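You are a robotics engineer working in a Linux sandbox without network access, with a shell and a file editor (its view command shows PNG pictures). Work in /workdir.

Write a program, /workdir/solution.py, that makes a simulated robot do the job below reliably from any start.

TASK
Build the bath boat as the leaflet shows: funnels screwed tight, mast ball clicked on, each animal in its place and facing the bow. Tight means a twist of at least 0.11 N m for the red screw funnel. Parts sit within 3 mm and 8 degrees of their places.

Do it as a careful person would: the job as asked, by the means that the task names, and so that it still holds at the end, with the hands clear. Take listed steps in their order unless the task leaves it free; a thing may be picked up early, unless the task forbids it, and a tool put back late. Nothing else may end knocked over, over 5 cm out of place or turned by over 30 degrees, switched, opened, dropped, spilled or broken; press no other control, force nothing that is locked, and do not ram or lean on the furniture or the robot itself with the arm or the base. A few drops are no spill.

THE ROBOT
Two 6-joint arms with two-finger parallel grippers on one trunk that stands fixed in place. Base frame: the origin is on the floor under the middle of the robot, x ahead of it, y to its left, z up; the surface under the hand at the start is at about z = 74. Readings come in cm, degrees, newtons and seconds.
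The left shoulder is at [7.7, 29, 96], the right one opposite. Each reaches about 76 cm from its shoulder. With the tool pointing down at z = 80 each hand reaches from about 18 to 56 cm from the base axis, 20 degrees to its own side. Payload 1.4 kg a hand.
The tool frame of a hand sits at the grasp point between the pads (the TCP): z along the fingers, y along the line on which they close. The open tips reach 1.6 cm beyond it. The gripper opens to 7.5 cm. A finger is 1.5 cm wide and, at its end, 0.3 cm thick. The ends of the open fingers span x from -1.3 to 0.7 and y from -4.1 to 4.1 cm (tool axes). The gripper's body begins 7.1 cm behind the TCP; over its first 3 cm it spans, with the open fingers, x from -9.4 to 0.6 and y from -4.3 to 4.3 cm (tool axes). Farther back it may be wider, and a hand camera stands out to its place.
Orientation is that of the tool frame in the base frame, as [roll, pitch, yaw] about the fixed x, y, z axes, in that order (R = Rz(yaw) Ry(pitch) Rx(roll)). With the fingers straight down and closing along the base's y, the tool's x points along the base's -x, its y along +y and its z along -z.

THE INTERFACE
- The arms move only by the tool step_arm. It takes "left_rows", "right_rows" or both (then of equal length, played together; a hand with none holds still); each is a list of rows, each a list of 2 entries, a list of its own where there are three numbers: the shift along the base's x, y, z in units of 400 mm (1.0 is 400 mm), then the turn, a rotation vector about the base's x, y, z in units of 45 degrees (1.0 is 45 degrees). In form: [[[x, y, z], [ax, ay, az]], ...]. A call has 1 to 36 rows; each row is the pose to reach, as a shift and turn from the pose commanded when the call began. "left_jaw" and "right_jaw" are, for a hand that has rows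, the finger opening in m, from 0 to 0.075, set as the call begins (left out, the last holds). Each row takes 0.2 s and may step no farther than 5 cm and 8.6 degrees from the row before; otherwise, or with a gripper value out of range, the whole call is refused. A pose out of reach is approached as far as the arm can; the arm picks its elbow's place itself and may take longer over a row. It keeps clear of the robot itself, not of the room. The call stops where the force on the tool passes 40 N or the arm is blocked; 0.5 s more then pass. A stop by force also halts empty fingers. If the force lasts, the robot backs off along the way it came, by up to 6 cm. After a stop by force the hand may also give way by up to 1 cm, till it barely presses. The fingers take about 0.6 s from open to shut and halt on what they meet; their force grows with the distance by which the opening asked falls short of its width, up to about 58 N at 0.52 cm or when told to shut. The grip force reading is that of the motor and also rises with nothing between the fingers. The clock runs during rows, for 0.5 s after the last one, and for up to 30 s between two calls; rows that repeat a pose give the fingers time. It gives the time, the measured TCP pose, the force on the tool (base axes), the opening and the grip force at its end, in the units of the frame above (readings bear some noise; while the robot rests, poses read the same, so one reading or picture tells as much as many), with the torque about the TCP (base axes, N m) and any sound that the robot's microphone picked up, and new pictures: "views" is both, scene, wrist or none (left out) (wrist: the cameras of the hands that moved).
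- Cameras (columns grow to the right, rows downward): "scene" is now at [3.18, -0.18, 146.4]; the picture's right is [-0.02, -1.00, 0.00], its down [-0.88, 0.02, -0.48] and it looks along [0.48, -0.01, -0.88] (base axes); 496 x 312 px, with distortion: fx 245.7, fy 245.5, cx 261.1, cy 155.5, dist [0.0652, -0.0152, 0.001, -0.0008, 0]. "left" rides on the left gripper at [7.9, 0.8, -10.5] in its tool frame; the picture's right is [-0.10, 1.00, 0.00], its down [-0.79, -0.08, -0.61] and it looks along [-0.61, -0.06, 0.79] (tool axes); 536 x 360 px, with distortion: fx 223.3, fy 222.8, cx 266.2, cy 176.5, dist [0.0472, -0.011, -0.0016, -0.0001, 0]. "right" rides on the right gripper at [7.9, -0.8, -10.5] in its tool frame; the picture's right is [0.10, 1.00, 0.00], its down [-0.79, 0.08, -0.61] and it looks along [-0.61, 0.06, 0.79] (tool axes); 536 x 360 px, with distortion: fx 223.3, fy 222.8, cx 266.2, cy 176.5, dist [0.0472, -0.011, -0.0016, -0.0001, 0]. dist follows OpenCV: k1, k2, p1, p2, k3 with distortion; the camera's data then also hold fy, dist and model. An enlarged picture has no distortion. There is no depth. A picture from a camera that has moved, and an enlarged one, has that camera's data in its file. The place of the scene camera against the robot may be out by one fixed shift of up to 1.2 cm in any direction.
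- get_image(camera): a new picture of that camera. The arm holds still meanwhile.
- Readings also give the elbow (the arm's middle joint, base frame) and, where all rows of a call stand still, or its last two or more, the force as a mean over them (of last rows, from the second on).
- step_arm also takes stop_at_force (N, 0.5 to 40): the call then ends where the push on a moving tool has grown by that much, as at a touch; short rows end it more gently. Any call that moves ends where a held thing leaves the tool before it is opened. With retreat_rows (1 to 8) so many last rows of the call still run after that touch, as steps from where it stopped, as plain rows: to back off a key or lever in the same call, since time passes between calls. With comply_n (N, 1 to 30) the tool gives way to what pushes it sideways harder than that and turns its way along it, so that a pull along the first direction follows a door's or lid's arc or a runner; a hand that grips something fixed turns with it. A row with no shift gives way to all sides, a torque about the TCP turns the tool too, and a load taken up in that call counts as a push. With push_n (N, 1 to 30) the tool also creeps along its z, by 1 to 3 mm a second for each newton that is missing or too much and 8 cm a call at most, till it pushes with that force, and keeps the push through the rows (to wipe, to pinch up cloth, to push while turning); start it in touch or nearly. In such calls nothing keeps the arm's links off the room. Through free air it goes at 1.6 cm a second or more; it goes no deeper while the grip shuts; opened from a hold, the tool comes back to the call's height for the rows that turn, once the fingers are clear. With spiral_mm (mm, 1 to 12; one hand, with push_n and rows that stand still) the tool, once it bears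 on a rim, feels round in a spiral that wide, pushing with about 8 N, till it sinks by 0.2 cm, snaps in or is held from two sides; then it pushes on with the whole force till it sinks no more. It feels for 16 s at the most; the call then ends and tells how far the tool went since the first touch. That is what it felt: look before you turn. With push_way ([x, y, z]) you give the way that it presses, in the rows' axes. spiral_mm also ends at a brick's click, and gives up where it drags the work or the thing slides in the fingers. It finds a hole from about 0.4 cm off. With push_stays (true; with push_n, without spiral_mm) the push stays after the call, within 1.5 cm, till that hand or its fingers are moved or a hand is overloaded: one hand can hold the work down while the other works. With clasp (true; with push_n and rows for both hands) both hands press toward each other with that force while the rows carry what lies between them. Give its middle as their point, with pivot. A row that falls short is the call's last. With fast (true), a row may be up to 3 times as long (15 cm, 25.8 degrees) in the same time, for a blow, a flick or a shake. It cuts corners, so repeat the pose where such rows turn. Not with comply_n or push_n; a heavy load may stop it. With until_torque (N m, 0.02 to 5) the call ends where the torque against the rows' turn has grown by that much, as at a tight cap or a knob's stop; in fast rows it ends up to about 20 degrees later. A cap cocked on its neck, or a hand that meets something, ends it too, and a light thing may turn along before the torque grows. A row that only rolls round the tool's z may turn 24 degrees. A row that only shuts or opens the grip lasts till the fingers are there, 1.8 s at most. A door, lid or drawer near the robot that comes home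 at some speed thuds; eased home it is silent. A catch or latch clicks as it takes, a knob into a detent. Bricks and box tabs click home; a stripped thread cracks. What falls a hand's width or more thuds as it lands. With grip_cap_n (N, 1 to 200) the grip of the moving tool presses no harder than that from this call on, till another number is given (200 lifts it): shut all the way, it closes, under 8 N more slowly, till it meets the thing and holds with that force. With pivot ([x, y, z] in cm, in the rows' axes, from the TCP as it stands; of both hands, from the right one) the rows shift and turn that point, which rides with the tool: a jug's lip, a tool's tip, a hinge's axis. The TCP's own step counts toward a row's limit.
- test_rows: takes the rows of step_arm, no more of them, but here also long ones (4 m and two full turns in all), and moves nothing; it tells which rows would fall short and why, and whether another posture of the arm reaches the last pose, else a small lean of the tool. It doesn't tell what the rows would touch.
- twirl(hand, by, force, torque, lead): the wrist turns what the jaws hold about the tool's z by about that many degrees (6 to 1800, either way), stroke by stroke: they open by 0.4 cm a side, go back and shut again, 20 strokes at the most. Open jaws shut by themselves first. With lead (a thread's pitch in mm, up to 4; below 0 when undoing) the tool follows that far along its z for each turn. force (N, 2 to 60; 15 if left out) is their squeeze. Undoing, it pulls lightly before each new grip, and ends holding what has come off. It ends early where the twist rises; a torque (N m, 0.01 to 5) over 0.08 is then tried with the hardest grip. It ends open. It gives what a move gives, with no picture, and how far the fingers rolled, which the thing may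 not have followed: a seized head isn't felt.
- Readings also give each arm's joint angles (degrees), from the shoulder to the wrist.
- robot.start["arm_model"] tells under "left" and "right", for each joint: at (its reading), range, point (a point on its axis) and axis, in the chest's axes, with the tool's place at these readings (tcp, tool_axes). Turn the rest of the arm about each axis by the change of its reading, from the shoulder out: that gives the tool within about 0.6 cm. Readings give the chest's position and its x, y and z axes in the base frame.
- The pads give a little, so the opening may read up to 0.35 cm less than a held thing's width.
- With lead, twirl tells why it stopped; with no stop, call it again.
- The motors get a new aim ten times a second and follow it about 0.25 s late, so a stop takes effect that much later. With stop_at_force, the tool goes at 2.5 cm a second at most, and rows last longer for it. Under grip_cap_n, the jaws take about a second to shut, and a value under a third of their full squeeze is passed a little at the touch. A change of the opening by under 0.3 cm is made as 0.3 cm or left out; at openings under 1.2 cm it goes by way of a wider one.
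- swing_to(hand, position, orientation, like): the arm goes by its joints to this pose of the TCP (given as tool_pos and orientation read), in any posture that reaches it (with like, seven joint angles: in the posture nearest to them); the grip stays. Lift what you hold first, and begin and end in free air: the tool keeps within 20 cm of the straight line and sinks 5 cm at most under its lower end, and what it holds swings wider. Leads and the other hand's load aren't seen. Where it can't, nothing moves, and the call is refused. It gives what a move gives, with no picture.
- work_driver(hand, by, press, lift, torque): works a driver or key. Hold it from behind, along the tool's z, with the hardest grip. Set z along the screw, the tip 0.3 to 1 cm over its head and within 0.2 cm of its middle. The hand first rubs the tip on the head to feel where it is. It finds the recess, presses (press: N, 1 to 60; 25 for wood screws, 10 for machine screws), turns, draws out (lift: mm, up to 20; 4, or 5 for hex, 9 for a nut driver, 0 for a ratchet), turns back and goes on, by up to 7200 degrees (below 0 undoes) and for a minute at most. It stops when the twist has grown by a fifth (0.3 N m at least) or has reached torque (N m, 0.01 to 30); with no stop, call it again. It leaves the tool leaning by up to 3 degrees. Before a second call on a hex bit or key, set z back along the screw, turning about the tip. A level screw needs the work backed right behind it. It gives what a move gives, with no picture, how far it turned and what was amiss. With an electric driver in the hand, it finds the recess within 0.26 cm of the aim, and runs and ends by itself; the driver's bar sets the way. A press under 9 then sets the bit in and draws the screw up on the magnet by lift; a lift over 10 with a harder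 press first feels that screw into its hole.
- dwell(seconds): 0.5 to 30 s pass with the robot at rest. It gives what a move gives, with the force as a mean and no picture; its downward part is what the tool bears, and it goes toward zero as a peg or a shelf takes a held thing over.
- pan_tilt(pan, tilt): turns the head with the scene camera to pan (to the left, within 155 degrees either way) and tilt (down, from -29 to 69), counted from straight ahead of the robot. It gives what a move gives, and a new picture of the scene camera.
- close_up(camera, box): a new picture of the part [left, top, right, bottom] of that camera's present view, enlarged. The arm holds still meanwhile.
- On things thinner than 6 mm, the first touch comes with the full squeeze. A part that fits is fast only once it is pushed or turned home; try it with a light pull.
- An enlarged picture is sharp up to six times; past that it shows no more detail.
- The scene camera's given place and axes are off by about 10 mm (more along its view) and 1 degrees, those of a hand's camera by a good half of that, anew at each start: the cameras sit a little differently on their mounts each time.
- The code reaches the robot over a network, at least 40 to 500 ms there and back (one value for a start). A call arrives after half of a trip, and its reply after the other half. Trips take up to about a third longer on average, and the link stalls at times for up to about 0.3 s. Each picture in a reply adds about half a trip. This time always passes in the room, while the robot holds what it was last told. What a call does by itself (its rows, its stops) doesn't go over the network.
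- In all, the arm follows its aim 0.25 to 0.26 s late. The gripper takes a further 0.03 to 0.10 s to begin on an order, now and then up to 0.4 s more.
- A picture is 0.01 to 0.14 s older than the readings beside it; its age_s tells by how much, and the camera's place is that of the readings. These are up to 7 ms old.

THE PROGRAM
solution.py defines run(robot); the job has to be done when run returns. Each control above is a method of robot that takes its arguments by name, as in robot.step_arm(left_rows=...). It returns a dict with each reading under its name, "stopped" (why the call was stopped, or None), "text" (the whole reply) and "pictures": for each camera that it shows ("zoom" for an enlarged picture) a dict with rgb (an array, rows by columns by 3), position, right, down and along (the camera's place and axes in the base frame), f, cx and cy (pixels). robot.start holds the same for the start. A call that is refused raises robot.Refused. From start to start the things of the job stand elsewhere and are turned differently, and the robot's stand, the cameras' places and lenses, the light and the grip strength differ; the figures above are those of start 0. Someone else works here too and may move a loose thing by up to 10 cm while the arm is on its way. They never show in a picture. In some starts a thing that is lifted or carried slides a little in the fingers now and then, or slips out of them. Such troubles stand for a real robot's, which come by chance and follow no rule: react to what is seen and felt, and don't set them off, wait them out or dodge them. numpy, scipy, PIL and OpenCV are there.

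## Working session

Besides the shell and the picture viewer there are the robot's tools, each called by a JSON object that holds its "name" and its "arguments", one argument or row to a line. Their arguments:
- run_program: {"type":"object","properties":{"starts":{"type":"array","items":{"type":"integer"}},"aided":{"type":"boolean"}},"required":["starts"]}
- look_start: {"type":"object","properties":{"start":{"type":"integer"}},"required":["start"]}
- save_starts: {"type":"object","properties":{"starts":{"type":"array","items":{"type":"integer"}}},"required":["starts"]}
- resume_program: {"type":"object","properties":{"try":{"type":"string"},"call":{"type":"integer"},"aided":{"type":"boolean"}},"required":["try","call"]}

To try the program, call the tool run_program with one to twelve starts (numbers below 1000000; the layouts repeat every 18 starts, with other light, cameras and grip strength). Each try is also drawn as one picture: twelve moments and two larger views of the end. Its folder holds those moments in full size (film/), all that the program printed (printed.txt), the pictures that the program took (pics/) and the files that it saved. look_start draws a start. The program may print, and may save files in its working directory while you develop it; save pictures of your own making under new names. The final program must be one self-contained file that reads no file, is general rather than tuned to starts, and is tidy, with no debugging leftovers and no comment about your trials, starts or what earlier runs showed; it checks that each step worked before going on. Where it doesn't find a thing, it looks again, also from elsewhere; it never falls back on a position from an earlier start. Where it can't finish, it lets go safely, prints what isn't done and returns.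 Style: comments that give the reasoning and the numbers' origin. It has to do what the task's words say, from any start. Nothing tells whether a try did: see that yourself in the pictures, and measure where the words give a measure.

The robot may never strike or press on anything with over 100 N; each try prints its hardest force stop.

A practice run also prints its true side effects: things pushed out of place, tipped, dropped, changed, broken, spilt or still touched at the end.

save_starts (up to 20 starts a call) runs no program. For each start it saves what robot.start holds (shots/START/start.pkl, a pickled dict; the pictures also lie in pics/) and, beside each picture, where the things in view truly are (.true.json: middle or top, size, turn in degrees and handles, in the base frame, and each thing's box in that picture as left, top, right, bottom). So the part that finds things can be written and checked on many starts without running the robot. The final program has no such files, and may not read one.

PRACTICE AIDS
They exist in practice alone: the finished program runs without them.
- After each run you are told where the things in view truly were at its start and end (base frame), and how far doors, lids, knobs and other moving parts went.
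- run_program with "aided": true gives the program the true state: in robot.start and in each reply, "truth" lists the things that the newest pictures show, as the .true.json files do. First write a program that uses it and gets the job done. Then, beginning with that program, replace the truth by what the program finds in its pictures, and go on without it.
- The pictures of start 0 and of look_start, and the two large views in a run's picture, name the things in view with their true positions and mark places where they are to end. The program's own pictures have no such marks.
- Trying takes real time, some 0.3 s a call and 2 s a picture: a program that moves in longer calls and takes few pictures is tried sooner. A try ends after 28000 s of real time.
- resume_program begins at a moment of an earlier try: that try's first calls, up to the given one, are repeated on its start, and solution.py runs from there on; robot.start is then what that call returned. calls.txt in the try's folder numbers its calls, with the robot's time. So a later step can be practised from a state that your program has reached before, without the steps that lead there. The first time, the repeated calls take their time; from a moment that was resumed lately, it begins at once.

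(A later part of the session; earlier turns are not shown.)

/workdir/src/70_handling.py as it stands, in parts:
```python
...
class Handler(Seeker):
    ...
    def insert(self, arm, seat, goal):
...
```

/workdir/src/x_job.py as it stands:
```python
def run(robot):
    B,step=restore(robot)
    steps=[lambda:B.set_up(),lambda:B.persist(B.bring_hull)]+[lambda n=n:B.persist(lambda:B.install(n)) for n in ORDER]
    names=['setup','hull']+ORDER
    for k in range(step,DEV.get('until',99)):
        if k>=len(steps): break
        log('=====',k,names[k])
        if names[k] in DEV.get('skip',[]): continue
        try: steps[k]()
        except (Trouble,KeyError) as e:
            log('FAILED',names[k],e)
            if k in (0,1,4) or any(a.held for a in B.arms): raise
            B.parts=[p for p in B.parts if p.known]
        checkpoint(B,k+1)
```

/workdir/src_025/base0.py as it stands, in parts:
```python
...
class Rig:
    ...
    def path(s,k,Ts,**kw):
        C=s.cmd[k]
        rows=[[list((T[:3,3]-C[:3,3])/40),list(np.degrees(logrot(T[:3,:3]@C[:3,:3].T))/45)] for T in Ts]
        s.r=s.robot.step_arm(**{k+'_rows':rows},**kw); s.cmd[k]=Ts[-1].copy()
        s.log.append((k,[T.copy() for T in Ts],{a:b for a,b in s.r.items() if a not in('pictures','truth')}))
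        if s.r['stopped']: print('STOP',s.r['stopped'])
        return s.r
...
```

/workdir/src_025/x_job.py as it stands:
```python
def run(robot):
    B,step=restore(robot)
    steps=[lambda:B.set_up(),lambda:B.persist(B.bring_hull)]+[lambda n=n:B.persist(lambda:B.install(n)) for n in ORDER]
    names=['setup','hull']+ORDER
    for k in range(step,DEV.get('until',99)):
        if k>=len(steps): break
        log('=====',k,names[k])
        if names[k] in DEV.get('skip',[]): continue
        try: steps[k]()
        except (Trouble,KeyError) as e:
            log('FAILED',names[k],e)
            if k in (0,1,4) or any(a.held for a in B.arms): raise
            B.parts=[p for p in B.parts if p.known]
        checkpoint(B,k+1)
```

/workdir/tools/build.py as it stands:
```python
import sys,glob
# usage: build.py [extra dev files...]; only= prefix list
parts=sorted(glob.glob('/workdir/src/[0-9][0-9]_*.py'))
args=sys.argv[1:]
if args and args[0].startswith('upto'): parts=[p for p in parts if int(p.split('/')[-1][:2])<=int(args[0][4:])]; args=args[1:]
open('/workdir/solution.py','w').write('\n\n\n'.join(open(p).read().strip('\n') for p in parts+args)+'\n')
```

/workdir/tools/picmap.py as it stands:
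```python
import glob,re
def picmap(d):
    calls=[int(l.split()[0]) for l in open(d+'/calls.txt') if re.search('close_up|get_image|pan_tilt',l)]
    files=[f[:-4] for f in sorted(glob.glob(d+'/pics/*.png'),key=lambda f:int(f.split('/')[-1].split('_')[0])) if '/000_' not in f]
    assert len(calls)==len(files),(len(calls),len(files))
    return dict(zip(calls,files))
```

```bash
cd /workdir; python tools/t22.py 2 9 2>&1 | cut -c1-170; python - <<'E'
import sys; sys.path.insert(0,'tools')
from picmap import picmap
import cv2,numpy as np
m=picmap('/workdir/runs/027_start20')
ims=[cv2.imread(m[n]+'.png') for n in (4,5,6,7) if n in m]
cv2.imwrite('pics/b.png',cv2.resize(np.vstack([np.hstack(ims[:2]),np.hstack(ims[2:4])]),None,fx=1.6,fy=1.6))
E
```

```text
2 site [34. -4.] -90
  wheel         left  place 3.4 (other 6.8) direct -1.0 tilt   0 yaw  -90 | obs -4.0 q [ 21  45  45  63 -39 -51] dist 37 elev 25 cross 90 0.3s
  ballast       right place 2.6 (other 2.6) direct 2.7 tilt  20 yaw   90 | obs -4.2 q [-19  34  73  53  38  60] dist 33 elev 27 cross 106 0.3s
  deck          left  place 0.0 (other 0.0) direct -1.0 tilt   0 yaw  -90 | obs -2.3 q [  7  41  43  88 -59 -81] dist 35 elev 18 cross 89 0.2s
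  cabin         left  place 1.4 (other 2.1) direct 1.4 tilt -12 yaw  -90 | obs -2.7 q [ -2 -11 115  36 -46 -40] dist 37 elev 16 cross 93 0.3s
  roof          right place 1.1 (other 1.1) direct 1.2 tilt   0 yaw   90 | obs -4.4 q [ 3 27 62 75 44 67] dist 37 elev 21 cross 97 0.3s
  funnel        left  place 0.7 (other 0.7) direct 0.7 tilt   0 yaw   45 | obs -4.2 q [  9 -25 121  84 -47 -91] dist 35 elev 17 cross 49 0.4s
  funnel        left  place 0.8 (other 0.8) direct -1.0 tilt  10 yaw   45 | obs -3.9 q [ 11  34  54  65 -48 -56] dist 36 elev 19 cross 68 0.4s
  mast          right place 0.0 (other 0.2) direct 0.0 tilt   0 yaw   30 | obs -4.2 q [-20  37  56  65  37  56] dist 36 elev 26 cross 84 0.5s
  buoy          right place 2.5 (other 3.1) direct 2.7 tilt -12 yaw  -45 | obs -3.5 q [-65 -33 122  30 -25 -13] dist 31 elev 18 cross 52 0.4s
  buoy          right place 3.0 (other 3.6) direct 6.8 tilt -12 yaw  -45 | obs -3.3 q [-24  20  74  47  43  41] dist 28 elev 17 cross 69 0.4s
  pennant       right place 1.0 (other 1.2) direct 1.0 tilt   0 yaw   75 | obs -4.5 q [-74 -32 113  48 -41 -28] dist 34 elev 21 cross 88 0.3s
  ball          right place 0.6 (other 1.6) direct -1.0 tilt   0 yaw   45 | obs -4.3 q [-56 -22 118  37  26  22] dist 29 elev 16 cross 85 0.4s
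  giraffe body  right place 1.8 (other 2.4) direct 1.9 tilt   0 yaw  -45 | obs -3.5 q [-22  45  56  48  55  53] dist 33 elev 17 cross 73 0.5s
  lion body     left  place 2.8 (other 8.0) direct 8.7 tilt -12 yaw -165 | obs -3.4 q [ -6 -12 120  70 -53 -88] dist 33 elev 23 cross 73 0.4s
  fox body      right place 2.6 (other 5.4) direct 2.8 tilt -12 yaw  -15 | obs -3.1 q [-14  50  40  84  59  84] dist 31 elev 21 cross 78 0.5s
  giraffe head  right place 0.5 (other 2.8) direct 0.7 tilt   0 yaw  -45 | obs -4.4 q [-25  52  33  86  65  80] dist 29 elev 15 cross 76 0.5s
  lion head     right place 2.6 (other 3.9) direct inf tilt   7 yaw  107 | obs -3.9 q [-28 -32 118  53   3   4] dist 37 elev 30 cross 95 0.3s
  fox head      left  place 3.5 (other 6.4) direct 12.7 tilt  20 yaw -135 | obs -3.7 q [  3  45  42  84 -51 -79] dist 32 elev 20 cross 83 0.6s
9 site [ 34. -16.] -90
  wheel         right place 3.4 (other 3.4) direct 3.8 tilt   0 yaw   90 | obs -3.8 q [  5  15  97  79  51 106] dist 37 elev 19 cross 101 0.3s
  ballast       right place 1.5 (other 6.7) direct 2.7 tilt -12 yaw  -90 | obs -3.9 q [-33  43  59  49  32  45] dist 33 elev 27 cross 48 0.4s
  deck          right place 0.1 (other 0.3) direct -1.0 tilt  -0 yaw   90 | obs -3.0 q [-54 -22 118  43  14  16] dist 33 elev 23 cross 98 0.6s
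  cabin         right place 0.5 (other 3.3) direct 3.5 tilt -12 yaw   90 | obs -1.2 q [-61 -35 125  40  10   9] dist 35 elev 22 cross 85 0.5s
  roof          right place 1.1 (other 1.3) direct 1.5 tilt   0 yaw   90 | obs -4.4 q [-14  25  66  59  38  47] dist 37 elev 21 cross 97 0.3s
  funnel        right place 0.7 (other inf) direct -1.0 tilt   0 yaw  120 | obs -4.2 q [-35 -15 117  31  -2  -2] dist 34 elev 21 cross 97 0.4s
  funnel        right place 0.7 (other 0.8) direct -1.0 tilt  -0 yaw  150 | obs -4.4 q [-36 -37 122  71  40  56] dist 38 elev 20 cross 93 0.5s
  mast          right place 0.0 (other 3.1) direct 0.0 tilt   0 yaw   15 | obs -4.2 q [-32  49  36  64  31  42] dist 36 elev 26 cross 81 0.5s
  buoy          right place 2.4 (other 13.1) direct 17.1 tilt -12 yaw  -45 | obs -3.4 q [-49   7  95  25  -8  -6] dist 28 elev 15 cross 60 0.4s
  buoy          right place 2.9 (other 8.3) direct 3.1 tilt -12 yaw  -45 | obs -3.2 q [-37  45  30  64  32  31] dist 29 elev 21 cross 67 0.3s
  pennant       right place 1.0 (other 6.9) direct 2.4 tilt  -0 yaw   75 | obs -3.9 q [-29  25  61  46  40  31] dist 35 elev 18 cross 102 0.3s
  ball          right place 0.6 (other 50.7) direct -1.0 tilt  -0 yaw   45 | obs -4.3 q [-38  21  62  90  45  81] dist 34 elev 20 cross 97 0.3s
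  giraffe body  right place 1.8 (other 29.1) direct 1.8 tilt   0 yaw  -45 | obs -3.5 q [-34  58  34  45  48  38] dist 33 elev 17 cross 73 0.4s
  lion body     left  place 4.1 (other 7.9) direct 8.4 tilt -22 yaw  180 | obs -3.5 q [-36   1 117  60 -52 -88] dist 33 elev 18 cross 72 0.3s
  fox body      right place 2.5 (other inf) direct 4.7 tilt -12 yaw  -15 | obs -3.1 q [-27  55  33  67  55  61] dist 31 elev 21 cross 78 0.6s
  giraffe head  right place 0.4 (other 29.8) direct inf tilt   0 yaw  -45 | obs -4.0 q [-39  38  57  33  33  23] dist 30 elev 20 cross 64 0.4s
  lion head     right place 2.6 (other 4.1) direct inf tilt   7 yaw  107 | obs -3.9 q [-53 -14 107  47 -13 -15] dist 37 elev 30 cross 95 0.4s
  fox head      right place 6.4 (other 23.4) direct 8.4 tilt  10 yaw   45 | obs -3.7 q [-23  46  48  51  44  45] dist 34 elev 15 cross 113 0.8s
```

View /workdir/pics/b.png

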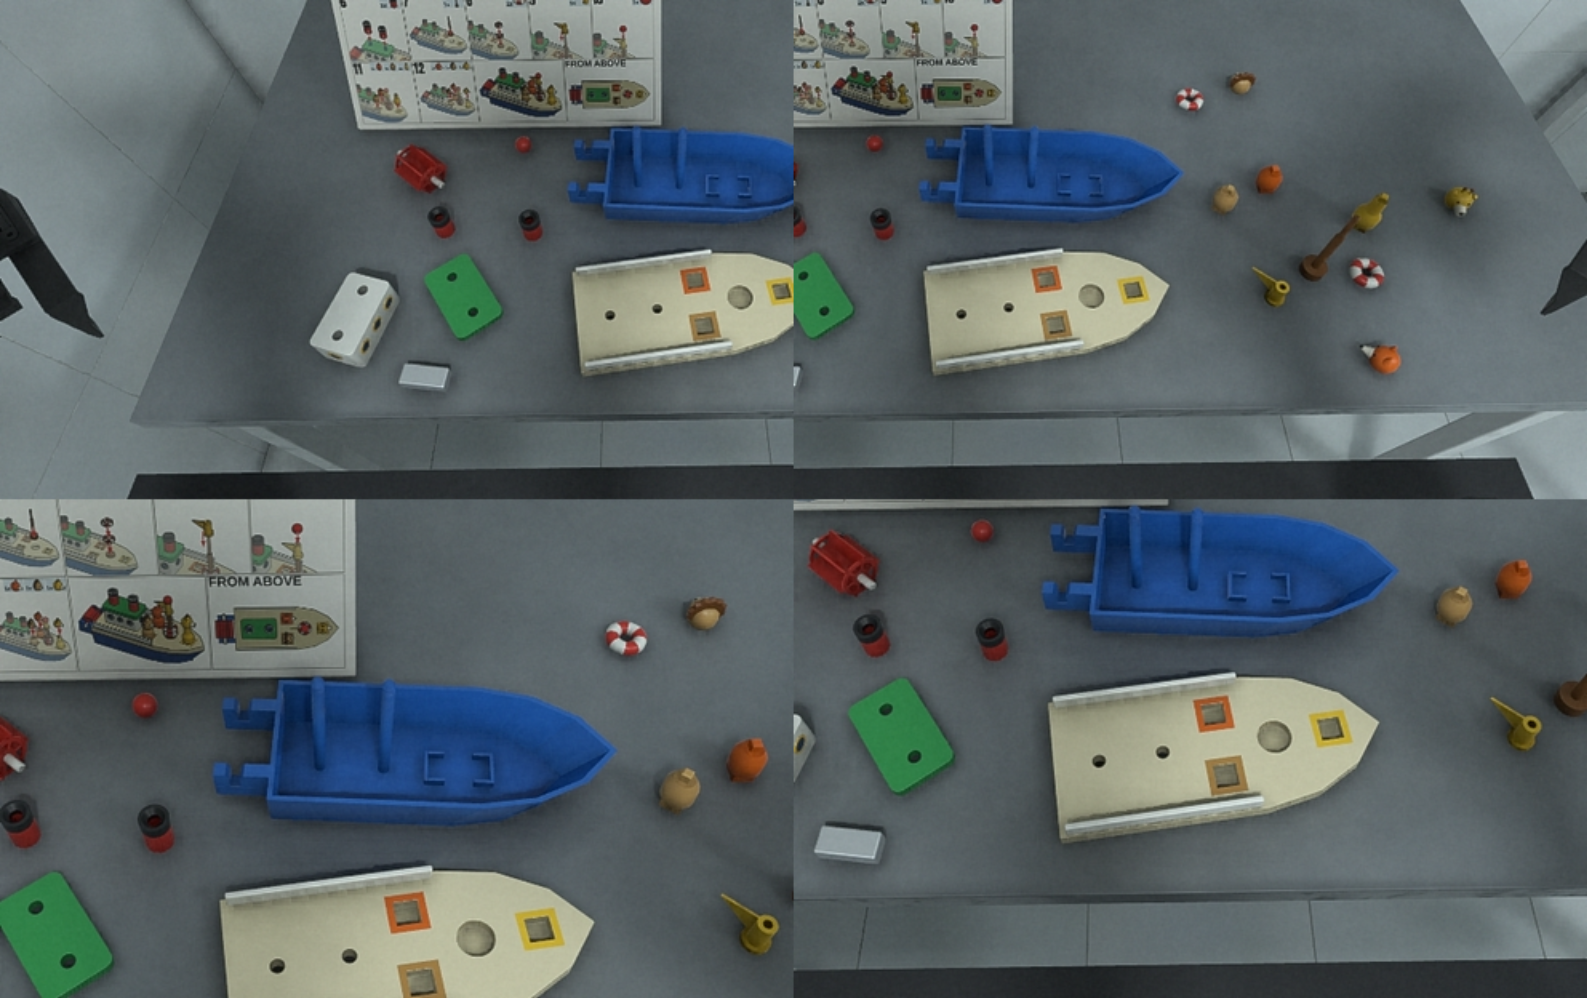

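```bash
cd /workdir && ls && wc -c src/*.py && cat tools/go.sh
```

```text
F.json
P.json
cams.pkl
dev.json
off
pics
runs
scenes.pkl
shots
sight.pkl
solution.py
src
src_025
start0
tools
  2640 src/10_geom.py
  5966 src/20_mesh.py
  8602 src/25_shapes.py
  4794 src/30_linkage.py
  8367 src/35_parts.py
 19201 src/40_vision.py
 13067 src/42_eyes.py
 11096 src/45_arm.py
  6853 src/50_room.py
 11617 src/55_bench.py
 12501 src/60_planner.py
 12184 src/65_watch.py
  5947 src/67_search.py
 10456 src/70_handling.py
  4271 src/80_job.py
  2294 src/base0.py
  7464 src/dev.py
  8933 src/dev_models.py
  1067 src/kin0.py
  4157 src/x_cal.py
  1178 src/x_cam.py
   602 src/x_job.py
  1501 src/x_meet.py
  2758 src/x_pos.py
    42 src/x_setup.py
  1307 src/x_str.py
   869 src/x_tiles.py
169734 total
#!/bin/bash
# go.sh 'json' : write dev.json and build the dev program
cd /workdir; echo "$1" > dev.json; python tools/build.py ${2:-src/x_job.py} src/dev.py; python -m pyflakes solution.py 2>/dev/null | grep -v "imported but unused\|redefinition" | head; python -c "import ast;ast.parse(open('solution.py').read())"
```

```bash
cd /workdir && cat src/80_job.py && cat src/x_job.py
```

```text
ORDER = (['wheel', 'ballast', 'deck', 'cabin', 'roof', 'funnel', 'funnel', 'mast', 'buoy', 'buoy', 'pennant', 'ball']
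         + [f'{animal} {piece}' for piece in ('body', 'head') for animal in ('giraffe', 'lion', 'fox')])


class Builder(Handler):
    def move(self, part, seat):
        """From wherever the part stands to the seat, by way of a stopover if no one grip suits both."""
        for _ in range(5):
            arm = self.holder(part)
            if arm is None:
                cost, first = self.best_grip(part, seat, self.free_arms())[0], seat
                if cost > 8:
                    detour, stop = self.stopover(part, seat)
                    first = stop if detour + 5 < cost else seat
                arm = self.pick(part, first, self.free_arms())
            cost = self.place_costs(arm, part, seat).min() + 6 * arm.fumbles ** 2
            detour, stop = self.stopover(part, seat) if cost > 9 else (np.inf, None)
            if cost < detour + 5 or stop is None:
                return self.place(arm, seat)
            trace('stopover', part, stop.T, cost, detour)
            self.place(arm, stop)
        raise Trouble(f'no grip brings the {part.name} to its place')

    def recover(self):
        """Back off, see what the hands still hold, and look for whatever is lost."""
        for arm in self.arms:
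            part = arm.held
            if part is not None and (arm.opening < 0.6 * arm.load_width or not part.known):
                if arm.opening > 0.6 * arm.load_width:   # it holds something it can't make out: back where it was
                    self.go(arm, lifted(arm, arm.taken_at, 3))
                    arm.slide(arm.modelled(arm.taken_at))
                part.attach(None)
                part.known, arm.held, arm.bias = False, None, arm.free_bias
                arm.set_jaws(arm.load_width + 2 * SPARE)
        lost = self.boat_moved or not all(part.known for part in self.parts)
        for arm in sorted(self.arms, key=lambda arm: (arm.held is not None, -arm.hand.T[2, 3])):
            if self.room(arm, self.columns(arm, other_arm=False)) < 1.5:
                arm.slide(arm.modelled(lifted(arm, arm.target, 3)))
            if lost or arm.held is None:
                self.park(arm)
        if lost:
            self.search()

    def persist(self, step):
        """Repeats a step till it has worked."""
        for attempt in range(6):
            try:
                if attempt:
                    self.recover()
                return step()
            except Trouble as trouble:
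                trace('TROUBLE', trouble)
                last = trouble
        raise last

    def bring_hull(self):
        """The deck lies where the boat is best built. One hand holds it aside while the other
        brings the hull there; then it is put down wherever there is room."""
        if not self.hull.done:
            right = self.holder(self.deck) or self.pick(self.deck, None, self.arms[1:])
            site = self.building_site()
            edge = min(apply(T, self.hull.kind.points)[:, 1].min() for T in (self.hull.T, site.T))
            aside = lifted(right, right.target, TABLE + 17 - right.hand.T[2, 3])
            while apply(right.modelled(aside) @ self.deck.local, self.deck.kind.points)[:, 1].max() > edge - 6:
                aside[0] -= 0.03
            self.go(right, aside)
            self.move(self.hull, site)
            self.hull.done = True
        right = self.holder(self.deck)
        if right is not None:
            self.make_way(right)
            self.check_load(right)
            self.place(right, self.stopover(self.deck, self.seat(self.deck))[1])

    def install(self, name):
        if len(self.free_arms()) == 2:
            self.check_table()
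        parts = [part for part in self.parts if part.name == name and not part.done and part.known]
        if not parts:
            raise Trouble(f"the {name} isn't to be seen")
        part = min(parts, key=lambda part: (part.parent is None, part.T[0, 3]))
        seat = self.seat(part)
        if self.holder(part) is None and seated(part, seat) and name != 'funnel':   # it has dropped into place
            part.attach(seat.support)
        else:
            self.move(part, seat)
        part.done = True
def run(robot):
    B,step=restore(robot)
    steps=[lambda:B.set_up(),lambda:B.persist(B.bring_hull)]+[lambda n=n:B.persist(lambda:B.install(n)) for n in ORDER]
    names=['setup','hull']+ORDER
    for k in range(step,DEV.get('until',99)):
        if k>=len(steps): break
        log('=====',k,names[k])
        if names[k] in DEV.get('skip',[]): continue
        try: steps[k]()
        except (Trouble,KeyError) as e:
            log('FAILED',names[k],e)
            if k in (0,1,4) or any(a.held for a in B.arms): raise
            B.parts=[p for p in B.parts if p.known]
        checkpoint(B,k+1)
```

```bash
cd /workdir && cat src/67_search.py && cat src/65_watch.py
```

```text
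# --------------------------------------------------------------------------
# Finding what is lost: moved by someone, hidden, dropped or fallen over
# --------------------------------------------------------------------------

def stray_places(picture, part, scenery):
    """Places on the boat where the picture shows the part's colours and nothing known has them."""
    grid = np.stack(np.meshgrid(*[np.arange(0, size, 3.0) for size in picture.size]), -1)
    pixels, features = grid.reshape(-1, 2), colour_features(picture.colours(grid))
    index, depth, paint, _ = cast(picture, scenery, pixels)
    expected = nearest_paint(len(pixels), index, depth, paint).reshape(grid.shape[:2])
    match = np.max([paint_match(features, colour) for colour in part.kind.paints], 0)
    mask = (match > 0.4) & (match > paint_match(features, expected) + 0.2) & (expected != PAINT['any'])
    count, labels, sizes, middles = cv2.connectedComponentsWithStats(
        cv2.morphologyEx(mask.astype(np.uint8), cv2.MORPH_OPEN, np.ones((3, 3))))
    places = []
    for label in sorted(range(1, count), key=lambda label: -sizes[label, -1])[:3]:
        # The patch's middle lies about a centimetre over the surface that is behind it.
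        pixel = middles[label] * 3
        depth = cast(picture, scenery, pixel[None])[1]
        ground = apply(picture.frame.T, np.append((pixel - picture.centre) / picture.f, 1) * depth.min())[2] \
            if len(depth) else TABLE
        if sizes[label, -1] > 14:
            places.append(np.append(picture.on_plane(pixel, ground + 1)[:2], ground))
    return places


class Seeker(Watcher):
    def find_boat(self):
        """By the deck if that is on, since it hides the hull; the rest goes along."""
        top = self.deck if self.deck.done else self.hull
        probe = Part(top.name, top.kind)
        probe.local = top.T
        others = [thing for thing in self.scenery() if self.hull not in thing.lineage()]
        merit = recognise(self.head.zoom(top.points(), 13), probe, others, 12, 45)
        trace('find boat', merit, difference(probe.T, top.T))
        if merit < 0.3:
            raise Trouble("the boat isn't to be seen")
        self.hull.local, self.boat_moved = levelled(probe.T @ inverse(top.T) @ self.hull.T), False

    def look_from_above(self, place, arms):
        """Brings one of the hands' cameras over a place. Gives its arm, or None."""
        ring = level(circle(2.5, *place[:2], 12), place[2] + 0.5)
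        cost, q, arm = min(((*self.viewpoint(arm, place, (40, 70), [ring], self.columns(arm, other_arm=False)), arm)
                            for arm in arms), key=lambda option: option[0])
        if q is None:
            return None
        self.make_way(arm)
        self.go(arm, q)
        arm.stroke(arm.modelled(q))
        return arm

    def inspect(self, part, place):
        """A close look for the part round a place on the table or on the boat, however it lies."""
        arm, last, kind = self.look_from_above(place, self.free_arms()), part.local, part.kind
        if arm is None:
            return False
        on_boat = place[2] > TABLE + 0.2
        starts = [pose(place) @ rest for rest in [np.eye(4)] + kind.rests]
        if part.home is not None:   # it may have dropped into its seat, or on to that seat's rim
            seat = self.seat(part)
            starts += [raised(seat.T, height) for height in (0, seat.entry)] * (length((seat.T[:3, 3] - place)[:2]) < 4)
        merit = recognise(arm.eye.zoom([place], kind.radius + 4), part, self.scenery(), 3, 180,
                          {arm.hand: self.hand_doubt(arm, 1.5)}, starts)
        trace('inspect', part, place, merit, part.T)
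        if 0.2 < merit and (on_boat or merit < 0.6):   # it may lean on something, which takes two views
            self.post_observer(arm, part, apply(part.T, kind.middle), [arm.q])
            pictures = self.look(arm, part.points())
            things, doubts = self.see_boat(arm, pictures, self.hull) if on_boat else (
                [], {looker.hand: self.hand_doubt(looker) for looker in self.lookers(arm)})
            free = about_point(spread(0.6, 15), -part.T[:3, :3] @ kind.middle)
            fit = self.fit({part: free, **doubts}, pictures, [part] + things, (1, 0.6, 0.3, 0.12, 0.06))
            merit = fit.support(part)[0]
            trace('inspect2', part, merit, part.T, fit)
        part.known = merit > 0.5
        if not part.known:
            part.local = last
        return part.known

    def outlooks(self):
        """The head's camera first, then the hands' over various parts of the table."""
        for arm in self.free_arms():
            self.park(arm)
        if self.boat_moved:
            self.find_boat()
        yield self.head
        for x, y in ((45, 8), (35, 35), (62, 22)):
            for arm in self.free_arms():
                if self.look_from_above(np.array([x, y * arm.sign, TABLE]), [arm]):
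                    yield arm.eye

    def search(self):
        """Looks till the places of all parts are known, or there is nowhere else to look from."""
        for eye in self.outlooks():
            plan = survey(eye, self.parts, self.arm_things())
            lost = [part for part in self.parts if not part.known and self.holder(part) is None]
            boat = eye.zoom(self.hull.points(), 5) if lost and self.hull.done else None
            places = {part: [np.append(spot[:2], TABLE) for spot, kinds in plan.spots(self.scenery(), [part.kind]) if kinds]
                      + (stray_places(boat, part, self.scenery()) if boat else []) for part in lost}
            for part in lost:
                trace('lost', part, part.T, places[part])
                for place in sorted(places[part], key=lambda place: length((place - part.T[:3, 3])[:2]))[:3]:
                    if self.inspect(part, place):
                        break
            if all(part.known for part in lost):
                return
# --------------------------------------------------------------------------
# Measuring while working: the hand, what it holds and the boat against each other
# --------------------------------------------------------------------------

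def grip_doubt(part, shift, turn):
    """Doubt of a held part's pose in the hand's axes: it turns about the pads."""
    return about_point(spread(shift, turn), part.local[:3, 3] - (0, 0, 1))


def levelled(T):
    return upright(T[0, 3], T[1, 3], TABLE, yaw_of(T))


def misfit(part, seat):
    """How far the part is from its seat: the shift of its entering point in the seat's axes,
    its lean and its turn."""
    T = inverse(seat.T) @ part.T
    turn = 0.0 if part.kind.symmetry == ROUND else wrapped(yaw_of(T), part.kind.symmetry)
    return apply(T, seat.point) - seat.point, lean_of(T), turn


def seated(part, seat):
    """Within the task's 3 mm and 8 degrees, less what the cameras may be out."""
    shift, lean, turn = misfit(part, seat)
    return length(shift) < 0.25 and lean < 6 and abs(turn) < 6


class Watcher(Planner):
    def make_way(self, arm):
        if self.other(arm).held is None:
            self.park(self.other(arm))

    def boat_points(self, target):
        """Points of the boat near the target, and the target itself."""
        points = np.vstack([target] + [part.points() for part in self.parts if part.done])
        return points[np.linalg.norm(points - target, axis=1) < (6 if self.deck.done else 12)]

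    def post_observer(self, arm, part, target, postures):
        """One camera is unsure of distances and of a part's lean. So the free hand looks on
        from the side, clear of all the postures that the working arm is going to take."""
        other = self.other(arm)
        if other.held is None:
            columns = np.vstack([self.columns(other), arm_columns(arm, postures)])
            cost, q = self.viewpoint(other, target, (15, 45), [part.points(), self.boat_points(target)], columns,
                                     unit(target - arm.camera.T[:3, 3]))
            trace('observer', other, cost, q if q is None else np.degrees(q).round())
            if q is not None:
                self.go(other, q)
                other.stroke(other.modelled(q))
                self.observer = other

    def lookers(self, arm):
        return [arm] + [self.observer] * (self.observer is not None)

    def look(self, arm, points):
        """The whole picture and an enlargement of the points, from this hand and from its observer."""
        return [picture for looker in self.lookers(arm) for picture in (looker.eye.whole(), looker.eye.zoom(points, 1))]

    def fit(self, doubts, pictures, things, reaches):
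        fit = Fit(doubts, [(pictures, things, self.scenery())], reaches, 160)
        for arm in self.arms:
            arm.keep_drift()
        return fit

    def check_table(self):
        """Someone else works here too: are the loose parts that the head sees still in their places?"""
        blockers = [arm_spheres(arm, arm.q[None], arm.opening, arm.held) for arm in self.arms]
        middles = np.vstack([middles[0] for middles, _ in blockers]
                            + [np.linspace(*arm.linkage.joints(arm.q)[:2], 6) for arm in self.arms])
        radii = np.concatenate([radii for _, radii in blockers] + [[6] * 12]) + 1.5
        eye = self.head.frame.T[:3, 3]
        loose = [part for part in self.parts if part.known and part.parent is None and not part.done and np.all(
            np.linalg.norm(np.cross(middles - eye, unit(part.T[:3, 3] - eye)), axis=1) > radii + part.kind.girth)]
        for side in (1, -1):
            parts = [part for part in loose if side * part.T[1, 3] >= 0]
            picture = self.head.zoom(np.vstack([part.points() for part in parts]), 3) if parts else None
            for part in parts:
                share = colour_share(picture, part, self.scenery())
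                trace('share', part, share, part.share)
                if share < 0.4 * part.share:
                    part.known = False
                part.share = share
        if not all(part.known for part in loose):
            raise Trouble('something has been moved')

    def check_boat(self):
        """The same for the boat, before a hand carries something over it."""
        top = self.deck if self.deck.done else self.hull
        fit = self.fit({self.hull: on_table(0.3, 1)}, [self.head.zoom(top.points(), 2)], [top], (0.6, 0.3))
        support, count = fit.support(top)
        trace('boat', support, count, fit)
        fit.undo()
        if support < 0.45 and count > 60:
            self.boat_moved = True
            raise Trouble('the boat has been moved')

    def refind(self, arm, part):
        """With the hand over a loose part, see exactly where it is. Someone may have moved it."""
        others, expected = self.scenery(), part.local
        if part.parent is None:
            picture = arm.eye.zoom(part.points(), 2)
            doubts = {arm.hand: self.hand_doubt(arm, 1.5) + spread((0, 0, 0.15))}
            merit = recognise(picture, part, others, 1.8, 12 if part.kind.radius > 10 else 180, doubts)
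            if merit < 0.6 and part.kind.rests:   # it may lie otherwise than it seemed from afar
                ground = pose((*apply(expected, part.kind.middle)[:2], apply(expected, part.kind.points)[:, 2].min()))
                merit = recognise(picture, part, others, 2.5, 180, doubts,
                                  [part.local, ground] + [ground @ rest for rest in part.kind.rests])
            if part.name.endswith('body') and standing(part.T):
                square_up(picture, part, others)
            arm.keep_drift()
        else:
            merit = self.locate(arm, part, spread(0.2, 3))
        trace('refind', part, merit, difference(part.local, expected), lean_of(part.T))
        if merit < 0.35:
            part.local, part.known = expected, False
            raise Trouble(f"the {part.name} isn't where it was")

    def see_load(self, arm, pictures, slack):
        """Follow the held part in the fingers. If it no longer fits, it may have slid, swung or
        turned. slack scales the doubt of the observer's pose."""
        part, start = arm.held, arm.held.local
        observer = {looker.hand: self.hand_doubt(looker, slack) for looker in self.lookers(arm)[1:]}

        def attempt(guess, doubt, reaches):
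            part.local = guess
            fit = Fit({part: doubt, **observer}, [(pictures, [part], self.scenery())], reaches, 160)
            result = *fit.support(part), part.local, doubt
            trace('attempt', part, result[0], difference(part.local, start), fit)
            fit.undo()
            return result

        best = attempt(start, arm.load_doubt + grip_doubt(part, 0.03, 0.7), (0.3, 0.12, 0.05))
        if best[1] < 25:   # hidden from this side, so nothing can be told
            return best[-1]
        if best[0] < max(0.9 * arm.load_support, 0.65):
            wide, record = grip_doubt(part, (0.4, 0.15, 0.4), (4, 12, 8)), best[0]
            guesses = [(0, 0, 0), (0.5, 0, 0), (0.2, 14, 0), (0.2, -14, 0), (0.2, 30, 0), (0.2, -30, 0)]
            guesses += [(0, 0, 22), (0, 0, -22)] * (part.kind.symmetry != ROUND)
            for number, (slide, swing, spin) in enumerate(guesses):
                if number > 3 and best[0] > 0.6:
                    break
                guess = pose((0, 0, 1 + slide), about('y', swing)) @ pose((0, 0, -1)) @ start @ upright(0, 0, 0, spin)
                result = attempt(guess, wide, (0.7, 0.3, 0.12, 0.05))
                # A wrong pose may fit up to 0.15 better by chance; a true slip gains far more.
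                score = result[0] - 0.05 - min(length(difference(result[2], start)[3:]), 0.13)
                if score > record and result[1] > best[1] / 2:
                    best, record = result, score
        arm.load_support, _, part.local, doubt = best
        trace('load', part, arm.load_support, difference(part.local, start))
        if arm.load_support < 0.3:
            part.local, part.known = start, False
            raise Trouble(f"the {part.name} isn't in the fingers")
        return doubt

    def check_load(self, arm):
        self.see_load(arm, self.look(arm, arm.held.points()), 1.5)

    def see_boat(self, arm, pictures, support):
        """Fits the hands and the boat to each other: it may have been nudged, and each part on it
        has a little play. Gives the parts that were used, and what doubt is left of all."""
        things = list(dict.fromkeys(support.lineage() + [self.deck] * self.deck.done))
        doubts = {looker.hand: self.hand_doubt(looker, 2) for looker in self.lookers(arm)}
        for part in things:
            if part is self.hull:
                part.local, doubts[part] = levelled(part.local), on_table(0.4, 2)
            else:
                part.local, doubts[part] = part.home, spread((0.04, 0.04, 0.02), (0.5, 0.5, 1.5))
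        fit = self.fit(doubts, pictures, things, (0.8, 0.3))
        if max([support for support, count in map(fit.support, things) if count > 40], default=1) < 0.35:
            self.boat_moved = True
            raise Trouble("the boat isn't where it was")
        return things, {frame: doubt / 4 for frame, doubt in doubts.items()}

    def measure(self, arm, seat):
        """The held part against its seat."""
        part = arm.held
        near = np.linalg.norm(part.kind.points - seat.point, axis=1) < 6
        pictures = self.look(arm, np.vstack([part.points()[near], apply(raised(seat.T, seat.entry), [seat.point])]))
        things, doubts = self.see_boat(arm, pictures, seat.support)
        doubt = self.see_load(arm, pictures, 0.5)
        fit = self.fit({part: doubt, **doubts}, pictures, [part] + things, (0.15, 0.06))
        arm.load_doubt = fit.doubt(part)
        trace('measure', part, *misfit(part, seat), ['%.2f' % fit.support(thing)[0] for thing in [part] + things],
              'drift', *[looker.drift[:3] for looker in self.lookers(arm)], fit)
        return misfit(part, seat)

    def locate(self, arm, part, doubt, guesses=None):
        """A part on the boat, and the boat itself. Gives the share of its edges that were found."""
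        pictures = self.look(arm, part.points())
        things, doubts = self.see_boat(arm, pictures, part.parent)
        best = (-1, None)
        for part.local in guesses or [part.local]:
            fit = self.fit({**doubts, part: doubt}, pictures, things + [part], (0.5, 0.2, 0.08))
            best = max(best, (fit.support(part)[0], part.local), key=lambda entry: entry[0])
            trace('locate', part, part.local, fit.support(part)[0], 'hull', fit.support(self.hull)[0], self.hull.T, fit)
            if best[0] > 0.7:
                break
        support, part.local = best
        return support

    def confirm(self, arm, part, seat):
        """After letting go: is the part where it should be?"""
        if seat.support is None:
            part.local = shifted(seat.T, (part.T - seat.T)[:3, 3] * (1, 1, 0))
            doubts = {part: on_table(0.5, 5), **{looker.hand: self.hand_doubt(looker) for looker in self.lookers(arm)}}
            support = self.fit(doubts, self.look(arm, part.points()), [part], (0.5, 0.2, 0.08)).support(part)[0]
        elif part.name == 'wheel':   # it may have spun on its axle, which doesn't matter
            spins = [part.home @ pose(seat.point, about('y', angle)) @ pose(-seat.point) for angle in (0, 15, 30, -15)]
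            support = self.locate(arm, part, about_point(spread(0.2, (3, 8, 3)), -seat.point), spins)
            part.local = pose(apply(part.local, seat.point) - seat.point, about('z', yaw_of(part.local)))
        else:
            support = self.locate(arm, part, spread(0.2, 3), [part.local, part.home, raised(part.home, seat.entry)])
        trace('confirm', part, *misfit(part, seat), support)
        if support < 0.4:
            part.attach(None)
            part.known = False
            raise Trouble(f"the {part.name} isn't where it was put")
        if seat.support is not None and not seated(part, seat):
            raise Trouble(f"the {part.name} isn't seated")
```

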